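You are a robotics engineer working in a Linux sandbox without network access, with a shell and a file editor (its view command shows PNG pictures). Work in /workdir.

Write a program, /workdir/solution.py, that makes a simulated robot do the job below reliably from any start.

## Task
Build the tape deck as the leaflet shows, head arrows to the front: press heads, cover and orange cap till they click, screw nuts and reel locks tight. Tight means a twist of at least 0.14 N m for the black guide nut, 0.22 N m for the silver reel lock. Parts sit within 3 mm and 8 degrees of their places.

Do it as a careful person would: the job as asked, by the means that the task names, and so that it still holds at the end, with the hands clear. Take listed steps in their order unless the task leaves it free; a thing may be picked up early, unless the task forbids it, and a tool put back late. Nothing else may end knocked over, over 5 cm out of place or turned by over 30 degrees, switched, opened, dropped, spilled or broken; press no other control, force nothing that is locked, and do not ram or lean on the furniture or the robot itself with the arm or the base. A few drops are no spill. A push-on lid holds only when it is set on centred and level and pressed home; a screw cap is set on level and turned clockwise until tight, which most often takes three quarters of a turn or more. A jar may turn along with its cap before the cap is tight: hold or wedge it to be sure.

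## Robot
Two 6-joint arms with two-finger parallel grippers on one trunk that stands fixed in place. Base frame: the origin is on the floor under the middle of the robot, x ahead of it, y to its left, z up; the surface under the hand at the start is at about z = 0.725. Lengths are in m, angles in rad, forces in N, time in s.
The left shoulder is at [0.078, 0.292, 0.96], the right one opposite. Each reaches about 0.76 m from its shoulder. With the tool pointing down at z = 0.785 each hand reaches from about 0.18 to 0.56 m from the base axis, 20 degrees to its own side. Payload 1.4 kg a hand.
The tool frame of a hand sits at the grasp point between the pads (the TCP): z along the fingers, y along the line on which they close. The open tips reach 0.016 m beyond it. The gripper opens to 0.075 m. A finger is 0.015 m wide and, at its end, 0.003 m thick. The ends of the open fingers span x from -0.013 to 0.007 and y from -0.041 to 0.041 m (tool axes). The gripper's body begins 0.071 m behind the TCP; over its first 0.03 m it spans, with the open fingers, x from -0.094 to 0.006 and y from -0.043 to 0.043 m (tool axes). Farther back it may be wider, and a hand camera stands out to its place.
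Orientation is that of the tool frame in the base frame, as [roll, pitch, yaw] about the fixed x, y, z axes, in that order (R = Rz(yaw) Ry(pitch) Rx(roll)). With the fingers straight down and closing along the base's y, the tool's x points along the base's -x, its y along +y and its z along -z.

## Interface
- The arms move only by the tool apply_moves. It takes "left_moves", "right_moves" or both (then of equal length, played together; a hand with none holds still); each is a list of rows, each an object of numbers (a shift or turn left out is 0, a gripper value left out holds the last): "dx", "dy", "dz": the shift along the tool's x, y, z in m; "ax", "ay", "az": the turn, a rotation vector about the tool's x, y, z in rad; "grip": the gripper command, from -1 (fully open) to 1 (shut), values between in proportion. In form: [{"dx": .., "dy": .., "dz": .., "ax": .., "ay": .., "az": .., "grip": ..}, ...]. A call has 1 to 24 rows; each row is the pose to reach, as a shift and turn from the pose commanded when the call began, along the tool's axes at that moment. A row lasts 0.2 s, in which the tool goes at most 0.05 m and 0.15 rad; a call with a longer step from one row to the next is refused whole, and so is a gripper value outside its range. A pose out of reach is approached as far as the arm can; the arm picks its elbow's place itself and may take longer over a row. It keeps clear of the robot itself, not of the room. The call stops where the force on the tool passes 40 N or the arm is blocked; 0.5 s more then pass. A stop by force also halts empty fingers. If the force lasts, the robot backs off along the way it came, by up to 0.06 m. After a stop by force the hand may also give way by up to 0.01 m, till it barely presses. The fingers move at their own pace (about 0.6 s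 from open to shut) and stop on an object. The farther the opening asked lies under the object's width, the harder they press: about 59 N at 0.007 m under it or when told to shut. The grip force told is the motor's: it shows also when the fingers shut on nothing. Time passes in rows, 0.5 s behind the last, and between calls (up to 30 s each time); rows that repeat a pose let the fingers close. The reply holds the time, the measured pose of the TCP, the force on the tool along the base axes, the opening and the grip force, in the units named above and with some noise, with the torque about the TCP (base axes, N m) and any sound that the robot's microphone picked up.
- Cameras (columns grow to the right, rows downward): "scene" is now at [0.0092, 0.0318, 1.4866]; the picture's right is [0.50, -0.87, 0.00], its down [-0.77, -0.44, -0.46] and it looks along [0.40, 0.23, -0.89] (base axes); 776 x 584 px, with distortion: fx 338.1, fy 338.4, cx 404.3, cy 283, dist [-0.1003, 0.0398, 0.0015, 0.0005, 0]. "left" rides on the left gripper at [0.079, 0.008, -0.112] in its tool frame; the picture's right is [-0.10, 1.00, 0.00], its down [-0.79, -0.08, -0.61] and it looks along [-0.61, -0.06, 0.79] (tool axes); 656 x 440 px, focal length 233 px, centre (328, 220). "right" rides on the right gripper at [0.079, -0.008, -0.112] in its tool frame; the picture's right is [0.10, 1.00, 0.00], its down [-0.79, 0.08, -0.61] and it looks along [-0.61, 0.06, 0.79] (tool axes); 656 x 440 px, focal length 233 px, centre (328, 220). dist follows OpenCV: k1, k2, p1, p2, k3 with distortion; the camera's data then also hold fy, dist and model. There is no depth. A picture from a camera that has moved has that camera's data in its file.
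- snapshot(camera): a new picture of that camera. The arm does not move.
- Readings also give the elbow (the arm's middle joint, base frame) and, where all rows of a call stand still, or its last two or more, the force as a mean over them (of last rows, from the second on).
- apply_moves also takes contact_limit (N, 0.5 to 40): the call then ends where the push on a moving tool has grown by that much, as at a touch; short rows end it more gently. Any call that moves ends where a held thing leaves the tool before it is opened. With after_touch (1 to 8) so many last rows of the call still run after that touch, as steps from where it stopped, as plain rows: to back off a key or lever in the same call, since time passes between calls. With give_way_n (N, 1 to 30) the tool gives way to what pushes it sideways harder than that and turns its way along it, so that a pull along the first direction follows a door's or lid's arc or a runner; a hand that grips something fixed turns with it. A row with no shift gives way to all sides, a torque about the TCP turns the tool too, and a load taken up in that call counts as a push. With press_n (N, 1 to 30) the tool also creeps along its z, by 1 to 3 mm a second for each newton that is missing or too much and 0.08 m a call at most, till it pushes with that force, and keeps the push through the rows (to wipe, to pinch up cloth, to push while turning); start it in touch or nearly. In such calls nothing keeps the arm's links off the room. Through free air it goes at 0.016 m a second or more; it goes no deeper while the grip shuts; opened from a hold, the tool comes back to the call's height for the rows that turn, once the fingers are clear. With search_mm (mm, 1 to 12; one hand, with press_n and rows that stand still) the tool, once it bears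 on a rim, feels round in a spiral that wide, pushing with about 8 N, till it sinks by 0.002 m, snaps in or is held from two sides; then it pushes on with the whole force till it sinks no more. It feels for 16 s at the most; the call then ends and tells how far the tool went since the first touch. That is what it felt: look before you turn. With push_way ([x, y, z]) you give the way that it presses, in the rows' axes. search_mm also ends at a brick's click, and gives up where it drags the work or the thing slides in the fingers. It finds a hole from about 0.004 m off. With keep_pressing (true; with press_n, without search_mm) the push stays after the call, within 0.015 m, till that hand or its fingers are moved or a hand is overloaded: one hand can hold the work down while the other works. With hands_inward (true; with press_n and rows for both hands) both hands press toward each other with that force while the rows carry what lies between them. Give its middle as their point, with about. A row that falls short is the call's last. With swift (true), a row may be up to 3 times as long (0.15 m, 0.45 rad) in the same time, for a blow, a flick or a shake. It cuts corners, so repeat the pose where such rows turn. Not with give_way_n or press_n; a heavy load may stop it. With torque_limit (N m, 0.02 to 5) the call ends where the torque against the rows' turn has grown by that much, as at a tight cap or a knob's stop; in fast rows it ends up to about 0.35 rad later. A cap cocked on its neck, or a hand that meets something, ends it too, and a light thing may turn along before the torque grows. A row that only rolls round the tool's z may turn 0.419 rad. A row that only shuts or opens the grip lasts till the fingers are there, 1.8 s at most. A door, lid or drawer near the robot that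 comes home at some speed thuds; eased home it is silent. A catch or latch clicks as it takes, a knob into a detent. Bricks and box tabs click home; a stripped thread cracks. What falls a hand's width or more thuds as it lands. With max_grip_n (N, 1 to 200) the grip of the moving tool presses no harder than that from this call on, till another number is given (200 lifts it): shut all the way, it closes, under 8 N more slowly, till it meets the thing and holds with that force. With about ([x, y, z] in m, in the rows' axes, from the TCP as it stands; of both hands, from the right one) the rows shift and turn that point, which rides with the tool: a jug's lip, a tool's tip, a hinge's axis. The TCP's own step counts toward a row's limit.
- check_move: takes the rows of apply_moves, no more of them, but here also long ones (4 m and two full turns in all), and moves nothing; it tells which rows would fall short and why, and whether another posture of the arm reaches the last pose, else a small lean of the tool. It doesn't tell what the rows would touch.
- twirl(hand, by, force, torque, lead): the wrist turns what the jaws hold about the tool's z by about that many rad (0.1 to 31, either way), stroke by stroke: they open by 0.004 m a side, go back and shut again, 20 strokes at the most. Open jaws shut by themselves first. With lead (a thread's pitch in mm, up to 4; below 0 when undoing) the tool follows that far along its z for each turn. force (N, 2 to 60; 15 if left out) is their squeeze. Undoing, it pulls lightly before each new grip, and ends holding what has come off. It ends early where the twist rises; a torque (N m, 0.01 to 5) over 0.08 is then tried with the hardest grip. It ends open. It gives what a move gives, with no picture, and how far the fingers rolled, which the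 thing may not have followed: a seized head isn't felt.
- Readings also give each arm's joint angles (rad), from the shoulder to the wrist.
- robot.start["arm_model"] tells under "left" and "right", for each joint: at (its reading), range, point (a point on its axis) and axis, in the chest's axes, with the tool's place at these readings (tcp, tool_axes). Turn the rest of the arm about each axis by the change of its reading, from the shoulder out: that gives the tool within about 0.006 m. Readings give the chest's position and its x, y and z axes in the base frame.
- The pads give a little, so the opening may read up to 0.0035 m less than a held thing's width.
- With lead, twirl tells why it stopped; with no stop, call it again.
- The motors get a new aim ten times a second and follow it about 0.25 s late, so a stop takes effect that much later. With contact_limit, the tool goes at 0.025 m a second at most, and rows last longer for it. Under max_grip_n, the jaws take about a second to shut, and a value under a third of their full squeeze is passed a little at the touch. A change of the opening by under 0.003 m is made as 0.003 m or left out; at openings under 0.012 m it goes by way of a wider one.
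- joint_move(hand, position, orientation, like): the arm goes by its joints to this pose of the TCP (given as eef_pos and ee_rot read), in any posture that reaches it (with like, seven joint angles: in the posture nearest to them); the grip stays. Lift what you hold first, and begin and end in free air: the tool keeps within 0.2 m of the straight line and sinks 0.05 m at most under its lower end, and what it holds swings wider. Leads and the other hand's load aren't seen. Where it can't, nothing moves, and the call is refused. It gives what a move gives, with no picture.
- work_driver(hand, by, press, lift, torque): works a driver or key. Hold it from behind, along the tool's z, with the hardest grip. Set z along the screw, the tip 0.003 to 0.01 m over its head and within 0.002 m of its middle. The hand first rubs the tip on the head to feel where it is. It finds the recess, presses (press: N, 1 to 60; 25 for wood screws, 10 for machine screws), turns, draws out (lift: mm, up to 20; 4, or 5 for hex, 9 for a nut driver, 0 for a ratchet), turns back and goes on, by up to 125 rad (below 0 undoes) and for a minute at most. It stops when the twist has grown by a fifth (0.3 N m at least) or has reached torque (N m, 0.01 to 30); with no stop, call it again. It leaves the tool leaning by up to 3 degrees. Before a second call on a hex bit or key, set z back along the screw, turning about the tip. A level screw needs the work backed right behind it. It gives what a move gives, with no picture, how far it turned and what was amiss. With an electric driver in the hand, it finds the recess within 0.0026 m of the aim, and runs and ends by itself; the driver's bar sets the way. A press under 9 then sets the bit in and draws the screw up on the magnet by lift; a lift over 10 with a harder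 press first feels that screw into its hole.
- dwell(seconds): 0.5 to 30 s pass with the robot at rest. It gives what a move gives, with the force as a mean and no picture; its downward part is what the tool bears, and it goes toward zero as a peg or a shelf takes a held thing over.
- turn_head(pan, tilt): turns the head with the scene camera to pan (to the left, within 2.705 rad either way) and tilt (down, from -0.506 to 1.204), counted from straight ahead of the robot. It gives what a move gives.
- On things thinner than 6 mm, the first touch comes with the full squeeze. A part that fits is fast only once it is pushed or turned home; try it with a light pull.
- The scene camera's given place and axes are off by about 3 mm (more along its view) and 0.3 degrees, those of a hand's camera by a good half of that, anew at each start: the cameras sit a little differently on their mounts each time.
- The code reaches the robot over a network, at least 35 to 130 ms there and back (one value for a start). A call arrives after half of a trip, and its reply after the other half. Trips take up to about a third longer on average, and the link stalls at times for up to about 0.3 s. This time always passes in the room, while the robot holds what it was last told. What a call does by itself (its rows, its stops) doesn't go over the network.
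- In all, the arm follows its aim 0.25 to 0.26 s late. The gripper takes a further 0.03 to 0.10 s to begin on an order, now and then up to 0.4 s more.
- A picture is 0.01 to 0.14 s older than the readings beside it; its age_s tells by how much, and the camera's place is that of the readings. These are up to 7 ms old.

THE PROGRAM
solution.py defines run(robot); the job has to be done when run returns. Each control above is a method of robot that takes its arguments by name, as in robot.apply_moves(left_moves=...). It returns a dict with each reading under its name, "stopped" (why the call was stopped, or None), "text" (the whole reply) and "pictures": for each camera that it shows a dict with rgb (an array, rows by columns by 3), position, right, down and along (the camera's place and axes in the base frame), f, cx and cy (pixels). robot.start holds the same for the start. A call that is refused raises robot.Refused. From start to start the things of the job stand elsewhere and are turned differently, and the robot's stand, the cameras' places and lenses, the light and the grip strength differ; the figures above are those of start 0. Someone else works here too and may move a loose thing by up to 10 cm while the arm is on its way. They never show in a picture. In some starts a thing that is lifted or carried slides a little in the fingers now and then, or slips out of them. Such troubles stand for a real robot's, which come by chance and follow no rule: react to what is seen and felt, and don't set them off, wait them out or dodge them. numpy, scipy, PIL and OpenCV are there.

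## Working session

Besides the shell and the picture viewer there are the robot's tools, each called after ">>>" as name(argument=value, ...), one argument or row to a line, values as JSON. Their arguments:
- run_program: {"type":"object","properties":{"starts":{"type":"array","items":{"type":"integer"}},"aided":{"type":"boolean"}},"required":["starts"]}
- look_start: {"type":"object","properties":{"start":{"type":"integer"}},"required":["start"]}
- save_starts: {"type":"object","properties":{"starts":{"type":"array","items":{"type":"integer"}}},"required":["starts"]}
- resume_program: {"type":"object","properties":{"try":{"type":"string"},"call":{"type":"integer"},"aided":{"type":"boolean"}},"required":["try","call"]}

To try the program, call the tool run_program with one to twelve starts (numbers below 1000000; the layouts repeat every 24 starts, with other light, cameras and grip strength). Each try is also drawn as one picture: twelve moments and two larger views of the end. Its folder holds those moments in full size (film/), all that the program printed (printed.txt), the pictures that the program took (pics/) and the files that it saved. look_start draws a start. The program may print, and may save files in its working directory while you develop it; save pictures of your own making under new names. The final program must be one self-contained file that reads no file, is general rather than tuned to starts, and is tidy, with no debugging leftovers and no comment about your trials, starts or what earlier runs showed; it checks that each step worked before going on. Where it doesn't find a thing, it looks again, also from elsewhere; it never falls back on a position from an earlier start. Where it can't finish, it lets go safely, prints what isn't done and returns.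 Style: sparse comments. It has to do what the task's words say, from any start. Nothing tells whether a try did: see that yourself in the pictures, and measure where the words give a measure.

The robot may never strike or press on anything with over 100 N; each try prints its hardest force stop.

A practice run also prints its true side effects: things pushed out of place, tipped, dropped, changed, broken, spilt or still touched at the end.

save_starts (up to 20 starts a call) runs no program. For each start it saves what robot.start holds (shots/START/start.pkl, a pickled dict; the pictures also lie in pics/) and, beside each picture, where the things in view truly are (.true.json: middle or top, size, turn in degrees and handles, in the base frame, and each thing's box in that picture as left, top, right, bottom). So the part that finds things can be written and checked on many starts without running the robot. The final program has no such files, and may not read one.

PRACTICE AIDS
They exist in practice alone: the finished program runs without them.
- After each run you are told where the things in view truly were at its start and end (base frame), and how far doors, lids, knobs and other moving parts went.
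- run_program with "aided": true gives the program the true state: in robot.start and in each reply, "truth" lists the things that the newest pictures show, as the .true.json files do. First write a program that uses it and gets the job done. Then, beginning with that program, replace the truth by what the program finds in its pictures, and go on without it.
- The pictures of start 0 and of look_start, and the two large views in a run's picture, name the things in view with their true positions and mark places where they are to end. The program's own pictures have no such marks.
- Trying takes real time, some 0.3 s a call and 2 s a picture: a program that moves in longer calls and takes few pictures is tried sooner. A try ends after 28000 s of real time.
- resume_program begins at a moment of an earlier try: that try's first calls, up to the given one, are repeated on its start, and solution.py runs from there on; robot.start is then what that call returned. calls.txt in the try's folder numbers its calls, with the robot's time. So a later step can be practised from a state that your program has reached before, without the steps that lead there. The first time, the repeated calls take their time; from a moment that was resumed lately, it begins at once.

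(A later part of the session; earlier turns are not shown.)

```bash
cd /workdir && cat src/40_arm.py src/45_plan.py
```

```text
# ---------------------------------------------------------------- arm

DOWN = frame(turn=(0, np.pi, 0))
LINKS = np.array([(0, 0, 0), (20, 0, 0), (0, 0, 264), (245, 0, 60), (0, 0, -74), (0, 0, 0)], float)
AXES = np.eye(3)[[2, 1, 1, 1, 0, 2]]
WRIST = np.array([-44, 0, -166.3])
LOWEST = np.array([-2.5, -1.5, -1.33, -3.1, -1.5, -2.06])
HIGHEST = np.array([2.5, 2.05, 1.48, -.035, 1.5, 2.06])
STIFFNESS = np.array([80, 80, 80, 10, 10, 10]) * 1e3
FRICTION = np.array([.2, .45, .6, .45, .3, .2]) * DEG  # how far a joint lags before it slides
FLEX = np.array([.1, .17, .08, .09, .09, .09])  # give beyond the motor, for each unit of lag under load
SHAKE = np.array([.2, .24, -.4, .4, .4, .4]) * DEG


def tool_turn(heading, pitch):
    """Fingers down, then leaning towards the heading; they close across it."""
    return spin(heading) @ frame(turn=(0, -pitch, 0)) @ DOWN


class Linkage:
    def __init__(self, side):
        self.base = np.array([60., 300. if side == "left" else -300., 960.])

    def joints(self, q):
        T, frames = frame(self.base), []
        for link, axis, angle in zip(LINKS, AXES, q):
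            T = T @ frame(link, axis * angle)
            frames.append(T)
        return frames

    def forward(self, q):
        return self.joints(q)[-1] @ frame(WRIST) @ DOWN

    def jacobian(self, q, point):
        frames = np.array(self.joints(q))
        axes = np.einsum("nij,nj->ni", frames[:, :3, :3], AXES)
        return np.c_[np.cross(axes, point - frames[:, :3, 3]), axes].T

    def angles(self, T):
        R = T[:3, :3] @ DOWN[:3, :3]
        wrist = T[:3, 3] - R @ WRIST - self.base
        turn = np.arctan2(wrist[1], wrist[0])
        R = spin(-turn)[:3, :3] @ R
        pitch = np.arctan2(R[0, 2], R[2, 2])
        out = norm(wrist[:2]) - LINKS[1, 0] - LINKS[4, 2] * np.sin(pitch)
        up = wrist[2] - LINKS[4, 2] * np.cos(pitch)
        upper, fore = norm(LINKS[2:4])
        bend = np.arccos(np.clip((out ** 2 + up ** 2 - upper ** 2 - fore ** 2) / (2 * upper * fore), -1, 1))
        shoulder = np.arctan2(out, up) - np.arctan2(fore * np.sin(bend), upper + fore * np.cos(bend))
        elbow = bend - np.arctan2(LINKS[3, 0], LINKS[3, 2])
        return np.array([turn, shoulder, elbow, pitch - shoulder - elbow, -np.arcsin(R[1, 2]),
                         np.arctan2(R[1, 0], R[1, 1])])


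def leeway(q):
    """How far the joints are from their limits; a straight elbow counts sooner."""
    return min((q - LOWEST - (0, 0, .25, 0, 0, 0)).min(), (HIGHEST - q).min())


class Calibration:
    """Kalman filter for what lies between the motors' readings and the true poses of the hand and the deck."""
    OFFSET, PLAY, SHIFT, MOUNT, DECK = slice(0, 6), slice(6, 12), slice(12, 15), slice(15, 21), slice(21, 27)
    PLAY_SIZE = np.array([.2, .08, .08, .15, .2, .2]) * DEG

    def __init__(self, linkage, mount):
        self.linkage, self.mount = linkage, mount
        self.deck = np.eye(4)
        self.x = np.zeros(27)
        self.forget()

    def forget(self):
        self.P = np.diag(np.r_[np.array([1.2, 1.2, 1.2, 2.5, 2.5, 2.5]) * DEG, self.PLAY_SIZE, [7] * 3,
                               [1.2] * 3, [.2 * DEG] * 3, [.5] * 3, np.array([.5, .5, .2]) * DEG] ** 2)

    def error(self):
        return self.x[self.OFFSET] + self.x[self.PLAY]

    def tool(self, q):
        return frame(self.x[self.SHIFT]) @ self.linkage.forward(q + self.error())

    def lens(self):
        return self.mount @ frame(*self.x[self.MOUNT].reshape(2, 3))

    def camera(self, q):
        return self.tool(q) @ self.lens()

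    def reading(self, T):
        return self.linkage.angles(frame(-self.x[self.SHIFT]) @ T) - self.error()

    def moved(self, travel):
        keep = np.ones(27)
        keep[self.PLAY] = np.exp(-norm(travel) / .3)
        keep[6] *= np.exp(-abs(travel[0]) / .02)
        self.x *= keep
        self.P *= np.outer(keep, keep)
        self.P[self.PLAY, self.PLAY] += np.diag(self.PLAY_SIZE ** 2 * (1 - keep[self.PLAY] ** 2))

    def sensitivity(self, q):
        """How the deck would seem to move in the picture with each unknown."""
        camera, origin = self.camera(q), self.deck[:3, 3]
        R = camera[:3, :3]
        joints = self.linkage.jacobian(q + self.error(), origin - self.x[self.SHIFT])
        mount = np.block([[R, np.cross(R.T, origin - camera[:3, 3]).T], [np.zeros((3, 3)), R]])
        return np.c_[-joints, -joints, -np.eye(6)[:, :3], -mount, np.eye(6)]

    def doubt(self, q):
        H = self.sensitivity(q)
        return H @ self.P @ H.T + spread(.1, .02)

    def update(self, q, fit):
        doubt = self.doubt(q)
        gain = self.P @ self.sensitivity(q).T @ np.linalg.inv(doubt)
        self.x += gain @ twist(self.deck, fit.pose)
        self.P -= gain @ (doubt - fit.doubt) @ gain.T
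        self.deck = nudge(self.deck, self.x[self.DECK])
        self.x[self.DECK] = 0


class Arm:
    """Moves are queued as joint readings, and sent by go()."""

    def __init__(self, robot, side):
        self.robot, self.side = robot, side
        self.linkage = Linkage(side)
        self.aim = self.read_pose(robot.start)
        self.q = self.last = self.linkage.angles(self.aim)
        self.calibration = Calibration(self.linkage, inv(self.aim) @ lens_pose(robot.start["pictures"][side]))
        self.rows, self.heard, self.gain = [], "", 1.
        self.read(robot.start)
        self.goal, self.jaws = self.pose, self.opening

    def read_pose(self, reply):
        turn = Rotation.from_euler("xyz", reply[self.side + "_ee_rot"])
        return frame(np.array(reply[self.side + "_eef_pos"]) * 1e3, turn.as_rotvec())

    def sense(self, T):
        q = self.linkage.angles(T)
        lag = self.linkage.angles(self.aim) - q
        q = q - FLEX * (lag - lag.clip(-FRICTION, FRICTION))
        self.calibration.moved(q - self.q)
        self.q = q

    def read(self, reply):
        if reply.get("stopped"):
            self.aim = self.read_pose(reply)
        self.sense(self.read_pose(reply))
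        self.opening = reply[self.side + "_finger_gap"] * 1e3
        self.force = np.array(reply[self.side + "_contact_force"])
        self.torque = np.array(reply[self.side + "_ft_torque"])
        self.heard += str(reply.get("heard") or "")

    @property
    def pose(self):
        return self.calibration.tool(self.q)

    def bearing(self, point):
        return np.arctan2(*(point - self.linkage.base)[1::-1])

    def solve(self, T):
        """Joint readings for the pose; the tool leans outwards as far as it must."""
        axis = spin(self.bearing(T[:3, 3]))[:3, 1]
        for lean in np.arange(0, 70, 1.) * DEG:
            q = self.calibration.reading(swing(T, T[:3, 3], -lean * axis))
            if leeway(q) > 0:
                return q
        raise Setback("a pose is out of reach")

    def queue(self, q):
        self.last = np.clip(q, LOWEST + (0, 0, .06, 0, 0, 0), HIGHEST - .005)
        self.rows.append((self.last, self.jaws))

    def wait(self, rows=1):
        for _ in range(rows):
            self.queue(self.last)

    def fingers(self, opening):
        self.jaws = opening
        self.wait()

    def shake(self):
        """A dying wiggle, which leaves the joints in the middle of their friction."""
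        q = self.last
        for share in (1, -1, .7, -.5, .3, 0):
            self.queue(q + share * SHAKE)

    def ease(self):
        """Takes the load off: aims at where the tool is."""
        start, self.goal = self.last, self.pose
        n = int(np.abs(self.q - start).max() / .04) + 1
        for k in range(1, n + 1):
            self.queue(start + (self.q - start) * k / n)

    def line(self, T, pace=30):
        step = twist(self.goal, T)
        n = int(max(norm(step[:3]) / pace, norm(step[3:]) / .13)) + 1
        for k in range(1, n + 1):
            self.queue(self.solve(nudge(self.goal, step * k / n)))
        self.goal = T

    def sink(self, depth):
        """Straight down, with a wiggle that keeps friction from drawing the tool aside."""
        n = int(depth / 1.5)
        for k in range(1, n + 1):
            self.queue(self.solve(lift(self.goal, -depth * k / n)) + (-1) ** k * .6 * SHAKE)
        self.line(lift(self.goal, -depth), 50)
        self.wait()

    def arc(self, centre, turn, pace):
        n = int(norm(turn) / pace) + 1
        for k in range(1, n + 1):
            self.queue(self.solve(swing(self.goal, centre, turn * k / n)))
        self.goal = swing(self.goal, centre, turn)

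    def rise(self, height):
        if self.goal[2, 3] < height - 1:
            self.line(lift(self.goal, height - self.goal[2, 3]))

    def travel(self, T, height):
        """Up to the height, across by the joints, and down to the pose."""
        self.rise(height)
        end = lift(T, max(0, height - T[2, 3]))
        a, b = self.last, self.solve(end)
        n = int(max(np.abs(b - a).max() / .125, norm(twist(self.goal, end)[3:]) / .125,
                    norm(end[:3, 3] - self.goal[:3, 3]) / 40)) + 1
        for k in range(1, n + 1):
            A = self.calibration.tool(a + (b - a) * k / n)
            self.queue(self.solve(lift(A, max(0, height - A[2, 3]))))
        self.goal = end
        self.line(T)

    def bear(self, point, shares, force=0., torque=0.):
        """Presses down on the point and twists clockwise about it, with nothing else; in N and N m."""
        load = np.r_[-force * UP, -1e3 * torque * UP] @ self.linkage.jacobian(self.q, point)
        for share in shares:
            self.queue(self.q + share * (1 + FLEX) * load / STIFFNESS)

    def go(self, **options):
        """Sends the queued rows; tells why the arm stopped early, if it did."""
        pending, self.rows = self.rows, []
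        limit = np.array([50, .15]) * (3 if options.get("swift") else 1)
        while pending:
            rows, origin, before = [], inv(self.aim), np.zeros(6)
            while pending and len(rows) < 24:
                q, jaws = pending[0]
                T = self.linkage.forward(q)
                if (norm(twist(self.aim, T).reshape(2, 3)) > .95 * limit).any():
                    pending.insert(0, ((self.linkage.angles(self.aim) + q) / 2, jaws))
                    continue
                row = twist(np.eye(4), origin @ T)
                if (norm((row - before).reshape(2, 3)) > .99 * limit).any():
                    break
                pending.pop(0)
                self.aim, before = T, row
                rows.append(dict(zip(("dx", "dy", "dz", "ax", "ay", "az"), (row / ([1e3] * 3 + [1] * 3)).tolist()),
                                 grip=float(np.clip(1 - jaws / 37.5, -1, 1))))
            reply = self.robot.apply_moves(**{self.side + "_moves": rows}, **options)
            self.read(reply)
            if reply["stopped"]:
                self.last, self.goal = self.q, self.pose
                return reply["stopped"]

    def park(self):
        self.rise(940)
        self.queue(np.array([1.3 if self.side == "left" else -1.3, -.2, 0, -.5, 0, 0]))
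        self.goal = self.calibration.tool(self.last)

    def snapshot(self):
        picture = self.robot.snapshot(camera=self.side)["pictures"][self.side]
        self.sense(lens_pose(picture) @ inv(self.calibration.mount))
        return View(picture, self.calibration.camera(self.q), self.gain)


# ---------------------------------------------------------------- planning

CRUISE = 880.  # the TCP's height on its way
ABOVE = 45.  # how far above its grip the hand looks at a part
HEADINGS = np.arange(0, 360, 15) * DEG
PITCHES = np.arange(-45, 51, 5) * DEG


def grasp(centre, low, heading, pitch):
    """The tool aims at the centre, with the lowest corner of its fingertips at the height low."""
    depth = (centre[2] - low - 7.5 * abs(np.sin(pitch))) / np.cos(pitch)
    return frame(centre) @ tool_turn(heading, pitch) @ frame((0, 0, depth - 16))


def grasp_axis(low, heading, pitch):
    """A grasp of something that stands on the origin."""
    return grasp((low + 6 * np.cos(pitch) + 7.5 * abs(np.sin(pitch))) * UP, low, heading, pitch)


def heading_of(tool):
    return np.arctan2(-tool[0, 1], tool[1, 1])


class Hold:
    """A pose of the tool, how wide its fingers are to open there, and how awkward that is."""

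    def __init__(self, pose=None, opening=0., cost=np.inf):
        self.pose, self.opening, self.cost = pose, opening, cost


class Planner:
    """Chooses holds that the arm reaches with room to spare, and from which its camera sees the work."""

    def __init__(self, arm, view, ground, things, part=None):
        self.arm, self.view, self.ground, self.things, self.part = arm, view, ground, things, part
        self.deck = arm.calibration.deck

    def strain(self, T, rise=30.):
        q, lifted = (self.arm.calibration.reading(lift(T, height)) for height in (0, rise))
        room = min(leeway(q), leeway(lifted) + .06)
        return 3 / room + 4 * abs(q[5]) + 10 * abs(q[4]) + 3 * norm(q - self.arm.q) if room > .06 else np.inf

    def risk(self, T, opening):
        hand = (gripper(opening) + CAMERA_BOX).at(T)
        gaps = np.array([hand.at(frame(4 * UP)).clearance(self.ground), hand.clearance(self.things)])
        return (40 / gaps).sum() if gaps.min() > 1.5 else np.inf

    def seen(self, T, points, blockers):
        return self.view.moved(T @ self.arm.calibration.lens()).shows(np.eye(4), points, blockers)

    def part_unseen(self, T):
        points = self.part.centre + self.part.kind.size.min() / 3 * circle(6)
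        return 60 * (~self.seen(lift(T, ABOVE), points, self.things)).mean()

    def vantage(self, T):
        """From where to look at the part before taking it with the tool at T."""
        if self.part_unseen(T) > 15:
            poses = [frame(self.part.centre) @ tool_turn(heading, pitch) for heading in HEADINGS for pitch in PITCHES]
            costs = [self.strain(A, ABOVE) for A in poses]
            costs = [cost + 5 * self.part_unseen(A) + self.risk(lift(A, ABOVE), 25) + 20 * norm(twist(T, A)[3:])
                     if cost < np.inf else cost for cost, A in zip(costs, poses)]
            T = poses[np.argmin(costs)]
        return lift(T, ABOVE)

    def deck_unseen(self, T):
        points = put(self.deck, DECK.edges[::4, :3])
        points = points[norm(points - T[:3, 3]) < 200]
        return 600 / (self.seen(lift(T, 20), points, gripper(25).at(lift(T, 20))).sum() + 5)

    def best(self, poses, width, blindness=None):
        best = Hold()
        for strain, T in sorted(((self.strain(T), T) for T in poses), key=lambda pair: pair[0]):
            if strain >= best.cost - 15:
                break
            strain += blindness(T) if blindness else 0
            for margin in (18, 12, 7):
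                if strain + 120 / margin < best.cost - 8:
                    cost = strain + 120 / margin + self.risk(T, width + margin)
                    if cost < best.cost:
                        best = Hold(T, width + margin, cost)
        return best

    def direct(self, step):
        """Holds that take the upright part and set it on its place."""
        kind, seat = step.kind, self.deck @ step.seat
        turns = [spin(turn) for turn in kind.turns or HEADINGS]
        sides = {0: 0}
        if kind.turns == [0]:
            sides = {90: 0, -90: 0, 0: 25, 180: 25}
        shifts = {(0, 0, 0): 0, (0, 0, 4): 20, (3.5, 0, 7): 80}
        grips = [(abs(pitch) / DEG + sides[side] + shifts[shift], spin(side * DEG) @ frame(shift) @ grasp_axis(kind.tips, 0, pitch))
                 for pitch in PITCHES[PITCHES > -.3] for shift in shifts for side in sides
                 if kind.tips + shift[2] < kind.size[2] - 3]
        best = np.inf, None, None
        for extra, grip in sorted(grips, key=lambda pair: pair[0]):
            if extra + 60 < best[0]:
                width = self.part.width(self.part.pose @ grip)
                take = self.best([self.part.pose @ turn @ grip for turn in turns], width, self.part_unseen)
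                if extra + take.cost + 30 < best[0]:
                    place = self.best([seat @ turn @ grip for turn in turns], width, self.deck_unseen)
                    if extra + take.cost + place.cost < best[0]:
                        best = extra + take.cost + place.cost, take, place
        return best[1:]

    def free_spot(self, pitch, width):
        """Where on the table a part can be set down."""
        spots = corners((250, 290), np.arange(-200, 201, 50), [TABLE_Z]) + self.arm.linkage.base * (0, 1, 0)
        room = np.array([self.things.distance(spot[None] + 12 * UP) for spot in spots])
        spots = spots[room > min(70, .8 * room.max())]
        return self.best([frame(spot) @ grasp_axis(2, heading, pitch) for spot in spots for heading in HEADINGS[::2]],
                         width)

    def by_table(self):
        """Holds that take the part and set it down on the table, more upright than it was."""
        part, axis = self.part, self.part.pose[:3, 2]
        tilt, foot = tilt_of(part.pose), part.solids.points[:, 2].min()
        if np.sin(tilt) > .3:
            headings = np.arctan2(axis[1], axis[0]) + HEADINGS[::6]
        else:
            headings = yaw_of(part.pose) + HEADINGS[::6 if part.kind.turns else 1]
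        wanted = np.pi / 2 if tilt > 150 * DEG else 0
        toppling = np.arctan2(*part.kind.size[[0, 2]])
        spots = [self.free_spot(pitch, part.kind.size[0]) for pitch in PITCHES]
        best = np.inf, None, None
        for heading in headings:
            for pitch in PITCHES:
                for raised in (0, 4, 8):
                    low = max(foot + 1.5, part.centre[2] - 13) + raised
                    T = grasp(part.centre + max(0, low + 8 - part.centre[2]) * UP, low, heading, pitch)
                    misses = np.array([abs(tilt_of(tool_turn(0, then) @ inv(T) @ part.pose) - wanted) for then in PITCHES])
                    costs = 300 * np.minimum(misses / toppling, 1) ** 2 + [spot.cost for spot in spots] + 8 * raised
                    if costs.min() + 25 < best[0] and part.width(T) < 55 and low < part.centre[2] + 3:
                        take = self.best([T], part.width(T), self.part_unseen)
                        if costs.min() + take.cost < best[0]:
                            best = costs.min() + take.cost, take, spots[costs.argmin()]
        return best[1:]

    def free_headings(self, foot, low, pitch, opening):
        """The longest run of headings, counter-clockwise, through which the hand can turn about an upright axis."""
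        runs = [[]]
        for heading in self.arm.bearing(foot) + np.arange(-130, 131, 10) * DEG:
            T = frame(foot) @ grasp_axis(low, heading, pitch)
            if self.strain(T, 0) + self.risk(T, opening) < 80:
                runs[-1].append(heading)
            else:
                runs.append([])
        return max(runs, key=len)

    def lookouts(self, middle):
        for point in corners((250, 360, 470, 580), middle[1] + np.arange(-450, 451, 75), [CRUISE]):
            for turn in (-1.2, -.6, 0, .6, 1.2):
                for pitch in (0, .25, .5, .7):
                    T = frame(point) @ tool_turn(self.arm.bearing(point) + turn, pitch)
                    if self.strain(T, 0) + self.risk(T, 75) < 45:
                        yield T
                        break
```

```bash
cd /workdir && cat src/50_job.py; cat dev/trace.py dev/e3.py dev/rec.py dev/lg.py dev/show.py
```

```text
# ---------------------------------------------------------------- the job

GOOD = .45  # the score from which a part counts as recognised
PECKS = [(0, 0), (0, 0), (1.3, 0), (-1.3, 0), (0, 1.3), (0, -1.3), (2.6, 0), (-2.6, 0)]
PRESS = (.2, .4, .6, .8, 1, 1, 1, .7, .4, .15)


class Job:
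    def __init__(self, robot):
        self.robot = robot
        self.arms = [Arm(robot, side) for side in ("left", "right")]
        self.arm = None
        self.todo, self.done = list(LEAFLET), []
        self.sightings = []
        self.held = None  # the part in the fingers, in the camera's frame

    # what is where

    @property
    def deck(self):
        return self.arm.calibration.deck

    @property
    def camera(self):
        return self.arm.calibration.camera(self.arm.q)

    @property
    def load(self):
        return Part(self.held.kind, self.camera @ self.held.pose)

    def seat(self, step):
        return self.deck @ step.seat

    def offset(self, step):
        """Where the held part's foot is, from its place."""
        return self.load.pose[:3, 3] - self.seat(step)[:3, 3]

    def built(self):
        return sum((step.kind.shape.solids.at(self.seat(step)) for step in self.done), Solids())

    def hand(self):
        return gripper(self.arm.opening).at(self.arm.pose)

    def fixtures(self):
        return DECK.solids.at(self.deck) + self.built() + STAND.at(self.board)

    def ground(self):
        return TABLE + BOARD.solids.at(self.board)

    def needed(self, kind):
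        return sum(step.kind is kind for step in self.todo)

    def loose(self):
        """The best sightings that agree with each other and with the leaflet's count."""
        parts = []
        for part in sorted(self.sightings, key=lambda part: -part.merit):
            if (sum(other.kind is part.kind for other in parts) < self.needed(part.kind) - (
                    self.held is not None and self.held.kind is part.kind)
                    and not any(part.overlaps(other) for other in parts)):
                parts.append(part)
        return parts

    def missing(self, kinds):
        found = [part.kind for part in self.loose() if part.score > GOOD]
        return [kind for kind in kinds if found.count(kind) < self.needed(kind)]

    def planner(self, part=None):
        others = [other.solids for other in self.loose() if part is None or not other.overlaps(part)]
        return Planner(self.arm, self.view, self.ground(), sum(others, self.fixtures()), part)

    # looking

    def go(self, **options):
        stopped = self.arm.go(**options)
        if stopped:
            raise Setback(stopped)

    def orient(self):
        """Finds the deck with the scene camera, and calibrates the nearer arm on it."""
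        for arm in self.arms:
            arm.park()
            arm.go()
        for pan in (.5, 0, -.5, None):
            try:
                view = View(self.robot.snapshot(camera="scene")["pictures"]["scene"])
                deck = find_deck(view)
                board = find_board(view, deck)
                break
            except Setback:
                if pan is None:
                    raise
                self.robot.turn_head(pan=pan, tilt=1.)
        arm = self.arm = self.arm or self.arms[int(deck[1, 3] < 0)]
        self.board = spin(yaw_of(board), (*board[:2, 3], BOARD_Z))
        arm.calibration.deck = spin(yaw_of(deck), (*deck[:2, 3], DECK_Z))
        arm.calibration.forget()
        for k, (shift, heading) in enumerate([((-90, 0, 175), 0), ((-80, 60, 115), -50), ((-80, -60, 115), 50)]):
            arm.travel(frame(self.deck[:3, 3] + shift) @ tool_turn(heading * DEG, 10 * DEG), CRUISE)
            arm.wait(2)
            self.go()
            self.view = arm.snapshot()
            if k == 0:
                arm.calibration.update(arm.q, lock_on(self.view, self.deck, arm.calibration.doubt(arm.q), self.hand()))
                arm.calibration.forget()
                self.view.pose = self.camera
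            self.align()
            if k == 0:
                slate = DECK.faces["slate"][:, :3]
                slate = slate[self.view.shows(self.deck, slate, self.hand() + self.built())]
                arm.gain = SLATE / np.median(self.view.pick(self.view.rgb, self.deck, slate), axis=0)

    def align(self):
        """Corrects the calibration by the deck in the last picture; tells whether the deck showed."""
        calibration, q = self.arm.calibration, self.arm.q
        blockers = self.hand() + self.built() + (self.load.solids if self.held else Solids())
        doubt = calibration.doubt(q)
        fit = self.view.fit(DECK, self.deck, doubt, blockers)
        surprise = twist(self.deck, fit.pose)
        self.aligned = fit.hits > 40 and fit.share > .6 and surprise @ np.linalg.solve(doubt, surprise) < 40
        if self.aligned:
            calibration.update(q, fit)
            self.view.pose = self.camera
        return fit

    def look(self):
        self.go()
        self.view = self.arm.snapshot()
        self.align()
        return self.view

    def floor_plan(self):
        """A grid of points on whatever a part may lie on."""
        grid = np.stack(np.meshgrid(np.arange(180, 740, 3.), self.board[1, 3] + np.arange(-600, 600, 3.), 0), -1)[:, :, 0]
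        grid[..., 2] = (self.ground() + DECK.solids.at(self.deck) + self.built()).top(grid.reshape(-1, 3)).reshape(grid.shape[:2])
        return grid

    def scan(self, view, blockers, floor, kinds, fallen=False):
        for kind in kinds:
            turns = kind.fallen if fallen else kind.standing
            for spot in likely_spots(view, kind, floor, blockers)[:5 if kind.turns else 9] if turns else []:
                part = recognise(view, kind, spot, max(12 if fallen else 7, kind.size[0] / 5), blockers, turns)
                if part.score > .25 and blockers.distance(part.centre[None]) > 3:
                    self.sightings.append(part)

    def survey(self, kinds, near=None):
        """Looks over the table, each time where least is known, until these kinds of parts are found."""
        floor, planner = self.floor_plan(), self.planner()
        cells = floor[::8, ::8].reshape(-1, 3) + 8 * UP
        unknown = np.exp(-(norm(cells - self.board[:3, 3]) / 480) ** 4) * (cells[:, 2] < DECK_Z) * (1 + (cells[:, 2] > BOARD_Z))
        if near is not None:
            unknown = .2 * unknown + np.exp(-(norm((cells - near)[:, :2]) / 130) ** 2)
        lookouts = list(planner.lookouts(self.board[:3, 3]))
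        covers = np.array([planner.seen(T, cells, gripper(self.arm.opening).at(T) + self.fixtures())
                           * np.clip((400 - norm(cells - put(T, self.arm.calibration.lens()[:3, 3]))) / 80, 0, .9)
                           for T in lookouts])
        views = []
        for count in range(1, 15):
            k = (covers @ unknown).argmax()
            unknown = unknown * (1 - covers[k])
            covers[k] = 0
            self.arm.travel(lookouts[k], CRUISE)
            self.arm.wait(2)
            views.append((self.look(), self.hand() + self.fixtures()))
            self.scan(*views[-1], floor, [kind for kind in KINDS if self.needed(kind)])
            while views and (near is not None or count >= 6):
                self.scan(*views.pop(), floor, self.missing(kinds), fallen=True)
            if not self.missing(kinds):
                break

    def inspect(self, part):
        """Replaces what was known of the part's surroundings by a close look; gives the part as it shows now."""
        view, blockers = self.look(), self.hand() + self.fixtures()
        blockers = sum((other.solids for other in self.loose() if not other.overlaps(part)), blockers)
        self.sightings = [other for other in self.sightings if not other.overlaps(part)]
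        spot = part.centre.copy()
        spot[2] = part.solids.points[:, 2].min()
        guesses = [recognise(view, kind, spot, 8, blockers, kind.standing) for kind in KINDS if self.needed(kind)]
        if not part.upright or max(guess.score for guess in guesses if guess.kind is part.kind) < .55:
            guesses.append(recognise(view, part.kind, spot, 10, blockers, part.kind.fallen))
        self.sightings += [guess for guess in guesses if guess.score > .25]
        for other in self.loose():
            if other.kind is part.kind and other.overlaps(part):
                return other
        self.scan(view, blockers, self.floor_plan(), [part.kind])

    def watch_load(self, shifts, turns):
        """Finds the held part between the fingers; the doubts are along the heading, across it and upwards."""
        shape, expected, tool = self.held.kind.shape, self.camera @ self.taken, self.arm.pose
        blockers = self.hand() + self.fixtures()
        slips = corners(np.arange(-10, 4.1, 2), np.arange(-30, 31, 10) * DEG, [0])
        poses = np.array([lift(swing(expected, put(tool, (0, 0, 10)), turn * tool[:3, 1]), drop) for drop, turn, _ in slips])
        scores = self.view.score(shape, poses, blockers) * np.where(norm(slips) < .01, 1, .7)
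        pose = self.view.fit(shape, poses[scores.argmax()], spread(shifts, turns, heading_of(tool)), blockers, (4, 3, 2, 2)).pose
        self.held = Part(self.held.kind, inv(self.camera) @ pose, self.view.score(shape, pose[None], blockers)[0])

    # handling

    def holds(self, width):
        return -4.5 < self.arm.opening - width < 2

    def approach(self, step):
        """Brings the open hand above a part of the step's kind; gives the part, and where to take and put it."""
        part = None
        for _ in range(8):
            fresh = part is not None
            if not fresh:
                if not any(other.kind is step.kind for other in self.loose()):
                    self.survey([step.kind], self.last_seen)
                parts = [other for other in self.loose() if other.kind is step.kind]
                if not parts:
                    raise Setback("it is not to be found")
                part = min(parts, key=lambda other: norm(other.centre - self.seat(step)[:3, 3]) - 500 * (other.score > GOOD))
            planner = self.planner(part)
            take, place = planner.direct(step) if part.upright else (None, None)
            direct = take is not None
            if not direct:
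                take, place = planner.by_table()
            if take is None:
                raise Setback("there is no way to take hold of it")
            vantage = planner.vantage(take.pose)
            way = twist(self.arm.pose, vantage)
            if fresh and norm(way[:3]) < 20 and norm(way[3:]) < .4:
                return part, take, place, direct
            self.arm.jaws = take.opening
            self.arm.travel(vantage, CRUISE)
            self.arm.wait(2)
            self.last_seen = part.centre
            part = self.inspect(part)
        raise Setback("it does not keep still")

    def pick(self, part, take):
        arm, kind, target = self.arm, part.kind, take.pose
        arm.jaws = take.opening
        arm.line(lift(target, ABOVE))
        trim = np.zeros(3)
        for _ in range(3):
            arm.line(frame(trim) @ target, 8)
            arm.shake()
            self.go()
            trim += .6 * twist(arm.pose, target)[:3]
            if self.look().shows(np.eye(4), part.centre[None], self.fixtures()).all():
                seen = refine(self.view, part, self.hand() + self.fixtures())
                if seen.score < .2:
                    raise Setback("it is not between the fingers")
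                target, part = frame(seen.centre - part.centre) @ target, seen
            if norm(twist(arm.pose, target)[:3]) < 2:
                break
        arm.fingers(0)
        self.go()
        if not self.holds(part.width(target)):
            raise Setback("the fingers have missed it")
        self.sightings = [other for other in self.sightings if not other.overlaps(part)]
        centred = frame(-put(inv(arm.pose), part.centre)[1] * arm.pose[:3, 1]) @ part.pose
        self.held = Part(kind, inv(self.camera) @ centred)
        self.taken = self.held.pose
        self.look()
        self.watch_load((1.5, .6, .7), (.5, 1, 4 if kind.turns or not part.upright else .01))
        self.taken = self.held.pose
        arm.line(lift(arm.goal, 25), 10)

    def release(self, opening):
        arm = self.arm
        self.last_seen, self.held = self.load.centre if self.held else arm.pose[:3, 3], None
        arm.ease()
        arm.fingers(opening)
        arm.line(lift(arm.goal, ABOVE), 10)
        arm.wait(2)
        self.go()

    def set_down(self, place):
        """Lowers the held part on to the table and lets go."""
        gap = put(place.pose @ inv(self.arm.pose), self.load.solids.points)[:, 2].min() - TABLE_Z
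        target = lift(place.pose, -min(gap, 1.5))
        self.arm.travel(lift(target, 20), CRUISE)
        self.arm.line(target, 6)
        self.arm.shake()
        self.go()
        part = self.load
        self.release(place.opening)
        spot = np.array([*part.centre[:2], TABLE_Z])
        self.inspect(Part(part.kind, resting(part.kind, np.eye(4), spot)))

    def fetch(self, step):
        """Takes the step's part so that it can be set on its place, and gives the hold for that."""
        for _ in range(4):
            part, take, place, direct = self.approach(step)
            self.pick(part, take)
            if direct:
                return place
            self.set_down(place)
        raise Setback("it does not come to stand upright")

    def line_up(self, step, turn, aside, heights, doubts):
        """Steers the held part over its pin by sight."""
        arm, trim = self.arm, np.zeros(6)
        reach = step.kind.radius if step.kind.turns else 0

        def target(height):
            wanted = frame(aside) @ self.seat(step) @ spin(turn, (0, 0, step.pin + height))
            return wanted @ inv(self.load.pose) @ arm.pose

        for height in heights:
            pose = target(height)
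            arm.line(nudge(pose, trim), 8)
            arm.shake()
            self.go()
            trim += .6 * twist(arm.pose, pose)
            self.look()
            self.watch_load(*doubts)
            miss = twist(self.load.pose, target(height) @ inv(arm.pose) @ self.load.pose)
            if height == heights[-1] and norm(miss[:2]) + reach * abs(miss[5]) < .7:
                break
        arm.goal = swing(frame(.7 * miss[:3] * (1, 1, 0)) @ arm.calibration.tool(arm.last), self.load.centre, .7 * miss[5] * UP)

    def peck(self, step):
        """Lowers the part lightly; tells how far it has gone on to its pin."""
        self.arm.sink(self.offset(step)[2] - step.pin + 8)
        self.go()
        return step.pin - self.offset(step)[2]

    def press(self, step, force):
        self.arm.bear(self.load.centre, PRESS, force=force)
        self.go()
        self.arm.ease()

    def set_on(self, step, place):
        """Gets the held part on to its pin, and clicks it home if it is such a part."""
        arm, kind = self.arm, step.kind
< truncated lines 331-370 >
...(.5, 1, 1), force=1, torque=step.torque + .2)
            self.go(max_grip_n=40)
            if wrap(before - heading_of(arm.pose)) < .3 * DEG:
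                return True
        return False

    def screw(self, step, place):
        arm, planner, opening = self.arm, self.planner(), step.kind.size[0] + 22
        foot = self.seat(step)[:3, 3]
        runs = {pitch: planner.free_headings(foot, 4, pitch, opening) for pitch in PITCHES[PITCHES >= 0]}
        pitch = max(runs, key=lambda pitch: len(runs[pitch]) - 6 * pitch)
        if len(runs[pitch]) < 4:
            raise Setback("there is no room to turn it")
        first, last = runs[pitch][-1], runs[pitch][0]
        own = planner.free_headings(foot, step.kind.tips + 4, np.arccos(-place.pose[2, 2]), step.kind.size[0])
        span = max(0, wrap(heading_of(arm.pose) - own[0] - 2) + 2) if own else 0
        for _ in range(int(9 * 2 * np.pi / (first - last))):
            arm.arc(foot, -span * UP, .14)
            stopped = arm.go(torque_limit=step.torque + .1, max_grip_n=20)
            self.stroked(step, stopped)
            if stopped and self.tighten(step, foot):
                return
            self.held = None
            arm.ease()
            arm.fingers(opening)
            heading = last + wrap(heading_of(arm.goal) - last - 2) + 2
            arm.line(frame(foot) @ grasp_axis(4, heading, pitch), 8)
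            arm.arc(foot, (first - heading) * UP, .28)
            self.go(swift=True)
            arm.shake()
            self.go()
            arm.fingers(0)
            self.go()
            if not self.holds(step.kind.size[0]):
                raise Setback("it has come off its thread")
            span = first - last
        raise Setback("it does not get tight")

    def stroked(self, step, stopped):
        pass

    def sitting(self, step):
        """The step's part as it shows on its pin."""
        view, blockers, kind = self.look(), self.hand() + self.built(), step.kind
        poses = np.array([self.seat(step) @ spin(turn, (0, 0, height))
                          for height in np.arange(0, step.pin) for turn in kind.turns or [0]])
        pose = poses[view.score(kind.shape, poses, blockers).argmax()]
        pose = view.fit(kind.shape, pose, spread((.4, .4, 2), (.5, .5, 2 if kind.turns else .01)), blockers, (3, 2)).pose
        return Part(kind, pose, view.score(kind.shape, pose[None], blockers)[0])

    def mount(self, step):
        place = self.fetch(step)
        self.set_on(step, place)
        if step.fixing == "screw":
            self.screw(step, place)
        elif step.fixing is None:
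            self.lower(step)
        self.arm.wait()
        self.go(max_grip_n=200)
        self.release(place.opening)
        self.sitting(step)

    def recover(self):
        arm = self.arm
        arm.rows = []
        if self.held and self.holds(self.load.width(arm.pose)):
            arm.ease()
            self.set_down(self.planner().free_spot(np.arccos(-arm.pose[2, 2]), arm.opening))
        else:
            self.release(max(arm.jaws, 40))

    def build(self):
        self.orient()
        self.last_seen = None
        self.survey(KINDS)
        while self.todo:
            for attempt in range(4):
                try:
                    self.mount(self.todo[0])
                    break
                except Setback as setback:
                    self.setback(setback)
                    self.recover()
            self.done.append(self.todo.pop(0))
        self.arm.park()
        self.go()

    def setback(self, setback):
        pass

import traceback as _tb
def _u(e): return np.array(e) / [1, 1, 1, DEG, DEG, DEG]
class Traced(Job):
    tag = 'start'; step = None
    def true(s, kind, near):
        """true centre (my frame), yaw, tilt"""
        things = getattr(s.robot, 'things', None)
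        if not things: return None
        for t in things:
            if 'deck' in t['name']: s.TD = spin(t['yaw'] * DEG, (t['centre'][0] * 1e3, t['centre'][1] * 1e3, t['centre'][2] * 1e3 + 3))
        if not hasattr(s, 'TD'): return None
        C = s.deck @ inv(s.TD); c = [(put(C, np.array(t['centre']) * 1e3), t) for t in things if t['name'] == kind.name]
        if not c: return None
        p, t = min(c, key=lambda x: norm(x[0] - near))
        return p, t['yaw'] * DEG + yaw_of(C), t['tilt']
    def err(s, part):
        t = s.true(part.kind, part.centre)
        if t is None: return ''
        return f"true-est {(t[0] - part.centre).round(1)} yaw {wrap(t[1] - yaw_of(part.pose)) / DEG:.0f} tilt {t[2]}/{tilt_of(part.pose) / DEG:.0f}"
    def align(s):
        before = s.arm.pose; fit = Job.align(s); s.fit = fit
        LOG.append(dict(tag=s.tag, pic=s.robot.pic, truth=getattr(s.robot, 'things', None), q=s.arm.q, tool=s.arm.pose, cam=s.camera, deck=s.deck, board=s.board, opening=s.arm.opening, hits=fit.hits, share=fit.share,
                        aligned=s.aligned, aim=s.arm.aim, gain=s.arm.gain, done=[LEAFLET.index(x) for x in s.done], step=s.step, held=s.held and (s.held.kind.name, s.held.pose)))
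        P('   look', s.tag, fit.hits, fit.share, '' if s.aligned else 'NOT ALIGNED', twist(before, s.arm.pose)[:3])
        return fit
    def survey(s, kinds, near=None):
        s.tag = 'survey'; Job.survey(s, kinds, near)
        P('SURVEY', [k.name for k in s.missing(kinds)], '; '.join(f"{p.kind.name} {p.score:.2f} {p.centre.round()} t{tilt_of(p.pose) / DEG:.0f}" for p in s.loose()))
    def inspect(s, part):
        s.tag = 'above'; r = Job.inspect(s, part)
        P(' inspect', r and f"{r.score:.2f} moved {(r.centre - part.centre).round(1)} {s.err(r)}", [(p.kind.name, round(float(p.score), 2)) for p in s.sightings if p.overlaps(part) and p is not r]); return r
    def approach(s, step):
        r = part, take, place, direct = Job.approach(s, step); c = s.arm.calibration
        P(' plan', direct, part.centre.round(), 'pitch', np.arccos(-take.pose[2, 2]) / DEG, 'take', take.cost, take.opening, (c.reading(take.pose) / DEG).round(), 'place', place.cost, place.opening, (c.reading(place.pose) / DEG).round()); return r
    def pick(s, part, take):
        s.tag = 'pick'; Job.pick(s, part, take); P(' picked', s.arm.opening, 'tool-take', twist(take.pose, s.arm.pose)[:3])
    def watch_load(s, *a):
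        old = s.load; Job.watch_load(s, *a); LOG[-1]['held'] = (s.held.kind.name, s.held.pose); LOG[-1]['taken'] = s.taken
        P('  load', s.held.score, 'change', (s.load.centre - old.centre).round(1), s.err(s.load), 'offset', s.offset(LEAFLET[s.step]).round(1) if s.tag == 'hover' else '')
    def line_up(s, step, turn, aside, *a):
        s.tag = 'hover'; Job.line_up(s, step, turn, aside, *a); s.aside = aside
    def peck(s, step):
        d = Job.peck(s, step); P(' PECK', s.aside.round(1), 'depth', d, 'offset', s.offset(step), 'F', s.arm.force)
        if DEEP: s.peek('peck')
        return d
    def peek(s, tag):
        step = LEAFLET[s.step]; q = s.arm.q; v = s.arm.snapshot(); t = s.true(step.kind, s.seat(step)[:3, 3])
        LOG.append(dict(tag=tag, pic=s.robot.pic, truth=getattr(s.robot, 'things', None), q=s.arm.q, tool=s.arm.pose, cam=s.camera, deck=s.deck, board=s.board, opening=s.arm.opening, gain=s.arm.gain, done=[LEAFLET.index(x) for x in s.done], step=s.step, held=s.held and (s.held.kind.name, s.held.pose)))
        if t: P('   truth', tag, (t[0] - put(s.seat(step), step.kind.middle)).round(1), round(t[1] / DEG), t[2])
    def press(s, step, force):
        Job.press(s, step, force); P(' PRESS', force, repr(s.arm.heard), s.offset(step))
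    def lower(s, step):
        Job.lower(s, step); P(' lowered', s.offset(step), s.arm.force)
    def stroked(s, step, stopped):
        P(' STROKE', bool(stopped), 'M', s.arm.torque, 'F', s.arm.force, 'heading', heading_of(s.arm.pose) / DEG, 'pads', put(s.arm.pose, (0, 0, 10)) - s.seat(step)[:3, 3], s.arm.opening, s.arm.heard)
        if DEEP: s.peek('stroke')
    def sitting(s, step):
        s.tag = 'after'; p = Job.sitting(s, step); t = s.true(step.kind, p.centre)
        P(' SITS', step.kind.name, p.score, twist(s.seat(step), p.pose)[:3], 'truth', t and ((t[0] - put(s.seat(step), step.kind.middle)).round(1), round(wrap(t[1] - yaw_of(s.deck)) / DEG), t[2])); return p
    def mount(s, step):
        s.step = LEAFLET.index(step); P('==', s.step, step.kind.name, 'clock', s.robot.clock, 'cpu', _time.process_time()); Job.mount(s, step)
    def setback(s, e): P('SETBACK', e); print('setback', s.step, str(e)[:60])
DEEP = False
def traced(robot, job, body):
    global R_
    R_ = robot = Rec(robot)
    try: body(job(robot))
    except Exception: P(_tb.format_exc()); print(_tb.format_exc()[-500:])
    P('END', robot.clock, _time.process_time()); dump()

DEEP = True
class J(Traced):
    def tighten(s, step, foot):
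        arm = s.arm; arm.heard = ''
        for k in range(12):
            before = heading_of(arm.pose)
            arm.bear(foot, (.5, 1, 1), force=1, torque=step.torque + .2)
            s.go(max_grip_n=40); d = wrap(before - heading_of(arm.pose)) / DEG
            P('  twist', d, arm.torque, arm.force, arm.heard)
            if d < .3: s.peek('tight'); return True
        s.peek('nottight'); return False
def run(robot):
    def body(job):
        lay = layout(robot); P('layout', lay)
        first = {7: [0, 1, 2, 3], 12: [4, 5, 6], 13: [7, 9, 11], 9: [13, 15], 0: [8, 10, 12], 1: [14, 16], 3: [4, 2, 5, 6], 2: [7, 9, 1], 6: [8, 10, 1], 11: [7, 8, 0, 1], 22: [7, 8, 9, 10]}[lay]
        job.orient(); job.last_seen = None; job.survey(KINDS)
        for i in first:
            step = LEAFLET[i]
            for attempt in range(2):
                try: job.mount(step); break
                except Setback as e: job.setback(e); job.recover()
            job.todo.remove(step); job.done.append(step)
        job.arm.park(); job.go()
    traced(robot, J, body)

# ---- dev recording
import pickle as _pk, time as _time
np.set_printoptions(suppress=True, precision=2, linewidth=220)
_out = open('out.txt', 'w')
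LOG = []
class Rec:
    def __init__(s, robot):
        s.r = robot; s.start = robot.start; s.Refused = robot.Refused; s.n = 0; s.truth = {}; s.calls = []; s.last = None; s.pic = None; s.clock = 0
        s.note(robot.start)
    def note(s, r):
        if 'truth' in r and r['truth']: s.things = r['truth']
    def __getattr__(s, k):
        f = getattr(s.r, k)
        def g(**kw):
            r = f(**kw); s.n += 1; s.note(r); s.clock = r.get('clock', s.clock)
            s.calls.append((s.n, k, kw, {a: b for a, b in r.items() if a not in ('pictures', 'truth')}))
            if k == 'snapshot':
                p = r['pictures'][kw['camera']]; s.pic = dict({a: b for a, b in p.items() if a != 'rgb'}, n=s.n, cam=kw['camera'])
            else:
                ex = {a: b for a, b in r.items() if a not in s.start and 'joints allow' not in a and 'mean force' not in a and a != 'truth'}
                if ex or r.get('stopped'): P('   !!', k, r.get('stopped'), ex)
            return r
        return g
R_ = None
def P(*a): print(R_.n if R_ else 0, *[round(float(x), 2) if isinstance(x, (float, np.floating)) else x for x in a], file=_out, flush=True)
def dump():
    _pk.dump(dict(log=LOG, calls=R_.calls, start={k: v for k, v in R_.start.items() if k != 'pictures'}), open('log.pkl', 'wb'))
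_TAB={0: [0.2747, 0.1912, 1.0336, 0.3183, -0.1003, 0.9754], 1: [0.3115, 0.238, 0.9749, 0.2668, -0.061, 1.0151], 2: [0.2397, 0.487, 1.0292, 0.2569, -0.0906, 1.024], 3: [0.236, 0.4948, 0.9752, 0.2627, -0.0839, 1.0265], 4: [0.3073, 0.2484, 1.0272, 0.2702, -0.033, 0.9759], 5: [0.3197, 0.2322, 1.0042, 0.3138, -0.1122, 0.9754], 6: [0.2962, 0.2603, 1.0335, 0.2703, -0.0302, 1.0028], 7: [0.2296, 0.4999, 0.975, 0.2662, -0.0585, 0.9761], 8: [0.2381, 0.4885, 1.0052, 0.2661, -0.0619, 0.9752], 9: [0.2066, 0.5149, 0.9746, 0.3001, -0.3992, 0.9749], 10: [0.3252, 0.2249, 1.0121, 0.3187, -0.1002, 0.9755], 11: [0.1999, 0.5248, 1.0183, 0.2724, -0.0236, 0.9766], 12: [0.3162, 0.2362, 0.975, 0.2638, -0.0693, 0.9753], 13: [0.2288, 0.5001, 0.9747, 0.2703, -0.0343, 0.9758], 14: [0.2307, 0.4967, 0.9754, 0.2625, -0.0767, 0.9754], 15: [0.232, 0.498, 0.9751, 0.2701, -0.045, 0.9962], 16: [0.2414, 0.4852, 1.0075, 0.2565, -0.0952, 1.0226], 17: [0.232, 0.4999, 0.9756, 0.3191, -0.0966, 0.9757], 18: [0.1992, 0.5179, 1.0181, 0.2716, -0.0208, 0.9757], 19: [0.2391, 0.4929, 0.9743, 0.2573, -0.0828, 1.014], 20: [0.2283, 0.496, 1.0054, 0.3192, -0.0985, 0.9756], 21: [0.2302, 0.4931, 1.0216, 0.3148, -0.1086, 0.9756], 22: [0.2077, 0.5133, 1.0268, 0.2715, -0.0252, 1.0003], 23: [0.2525, 0.4739, 0.9756, 0.3194, -0.0987, 0.9767]}
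def layout(robot): return min(_TAB,key=lambda k:norm(np.array(_TAB[k])-np.r_[robot.start['left_eef_pos'],robot.start['right_eef_pos']]))
import pickle,cv2,numpy as np,sys,glob,os
sys.path.insert(0,'/workdir')
from mont import mont
np.set_printoptions(suppress=True,precision=2,linewidth=200)
def rundir(r): return sorted(glob.glob(f'/workdir/runs/{r}*'),key=len)[0]
def load(r):
    d=rundir(r);L=pickle.load(open(d+'/log.pkl','rb'))
    F=sorted((f for f in os.listdir(d+'/pics') if f.endswith('png') and not f.startswith('000')),key=lambda f:int(f.split('_')[0]))
    sn=[c[0] for c in L['calls'] if c[1]=='snapshot']
    if len(F)!=len(sn): print('pics',len(F),len(sn))
    M=dict(zip(sn,F))
    for e in L['log']: e['file']=d+'/pics/'+M.get(e['pic']['n'],'')
    return L
def picture(e):
    p=dict(e['pic']);p['rgb']=cv2.imread(e['file'])[...,::-1].copy();return p
def crop(e,box=(248,190,408,310),z=3,txt=True):
    im=picture(e)['rgb'][::-1,::-1,::-1][box[1]:box[3],box[0]:box[2]];im=cv2.resize(im,None,fx=z,fy=z,interpolation=cv2.INTER_CUBIC)
    if txt: cv2.putText(im,f"{e['pic']['n']} {e['tag']}",(4,14),0,.5,(0,255,255),1)
    return im
# show.py run n1 n2 ... : crops round the fingers, with the model's held part drawn in
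import sys;sys.path.insert(0,'/workdir/dev')
from lg import *
from core import *
K={k.name:k for k in KINDS}
def draw(e,parts=(),box=(248,180,408,300),z=3,gamma=.8):
    p=picture(e);v=View(p,e['cam']);im=np.uint8(255*(p['rgb']/255)**gamma)[::-1,::-1,::-1][box[1]:box[3],box[0]:box[2]];im=cv2.resize(im,None,fx=z,fy=z,interpolation=cv2.INTER_CUBIC)
    parts=list(parts)+([(K[e['held'][0]],e['cam']@e['held'][1])] if e.get('held') else [])
    for k,T in parts:
        ed=v.visible_edges(k.shape,T,gripper(e['opening']).at(e['tool']))
        for u in v.project(T,ed[:,:3])[0]: cv2.circle(im,tuple(np.int32(((np.array([655,439])-u-box[:2]+.5)*z-.5).round())),1,(255,0,255),-1)
    cv2.putText(im,f"{e['pic']['n']} {e['tag']}",(4,14),0,.5,(0,255,255),1);return im
if __name__=='__main__':
    ims=[];box=(248,180,408,300);z=3
    for a in sys.argv[1:]:
        if a=='wide': box=(128,110,528,410);z=1.2
        elif a=='full': box=(0,0,656,440);z=.75
        elif a=='near': box=(248,180,408,300);z=3
        elif '_' in a: L=load(a)
        else: ims.append(draw(min(L['log'],key=lambda e:abs(e['pic']['n']-int(a))),box=box,z=z))
    mont(ims,'/workdir/v/a.png',3)
```

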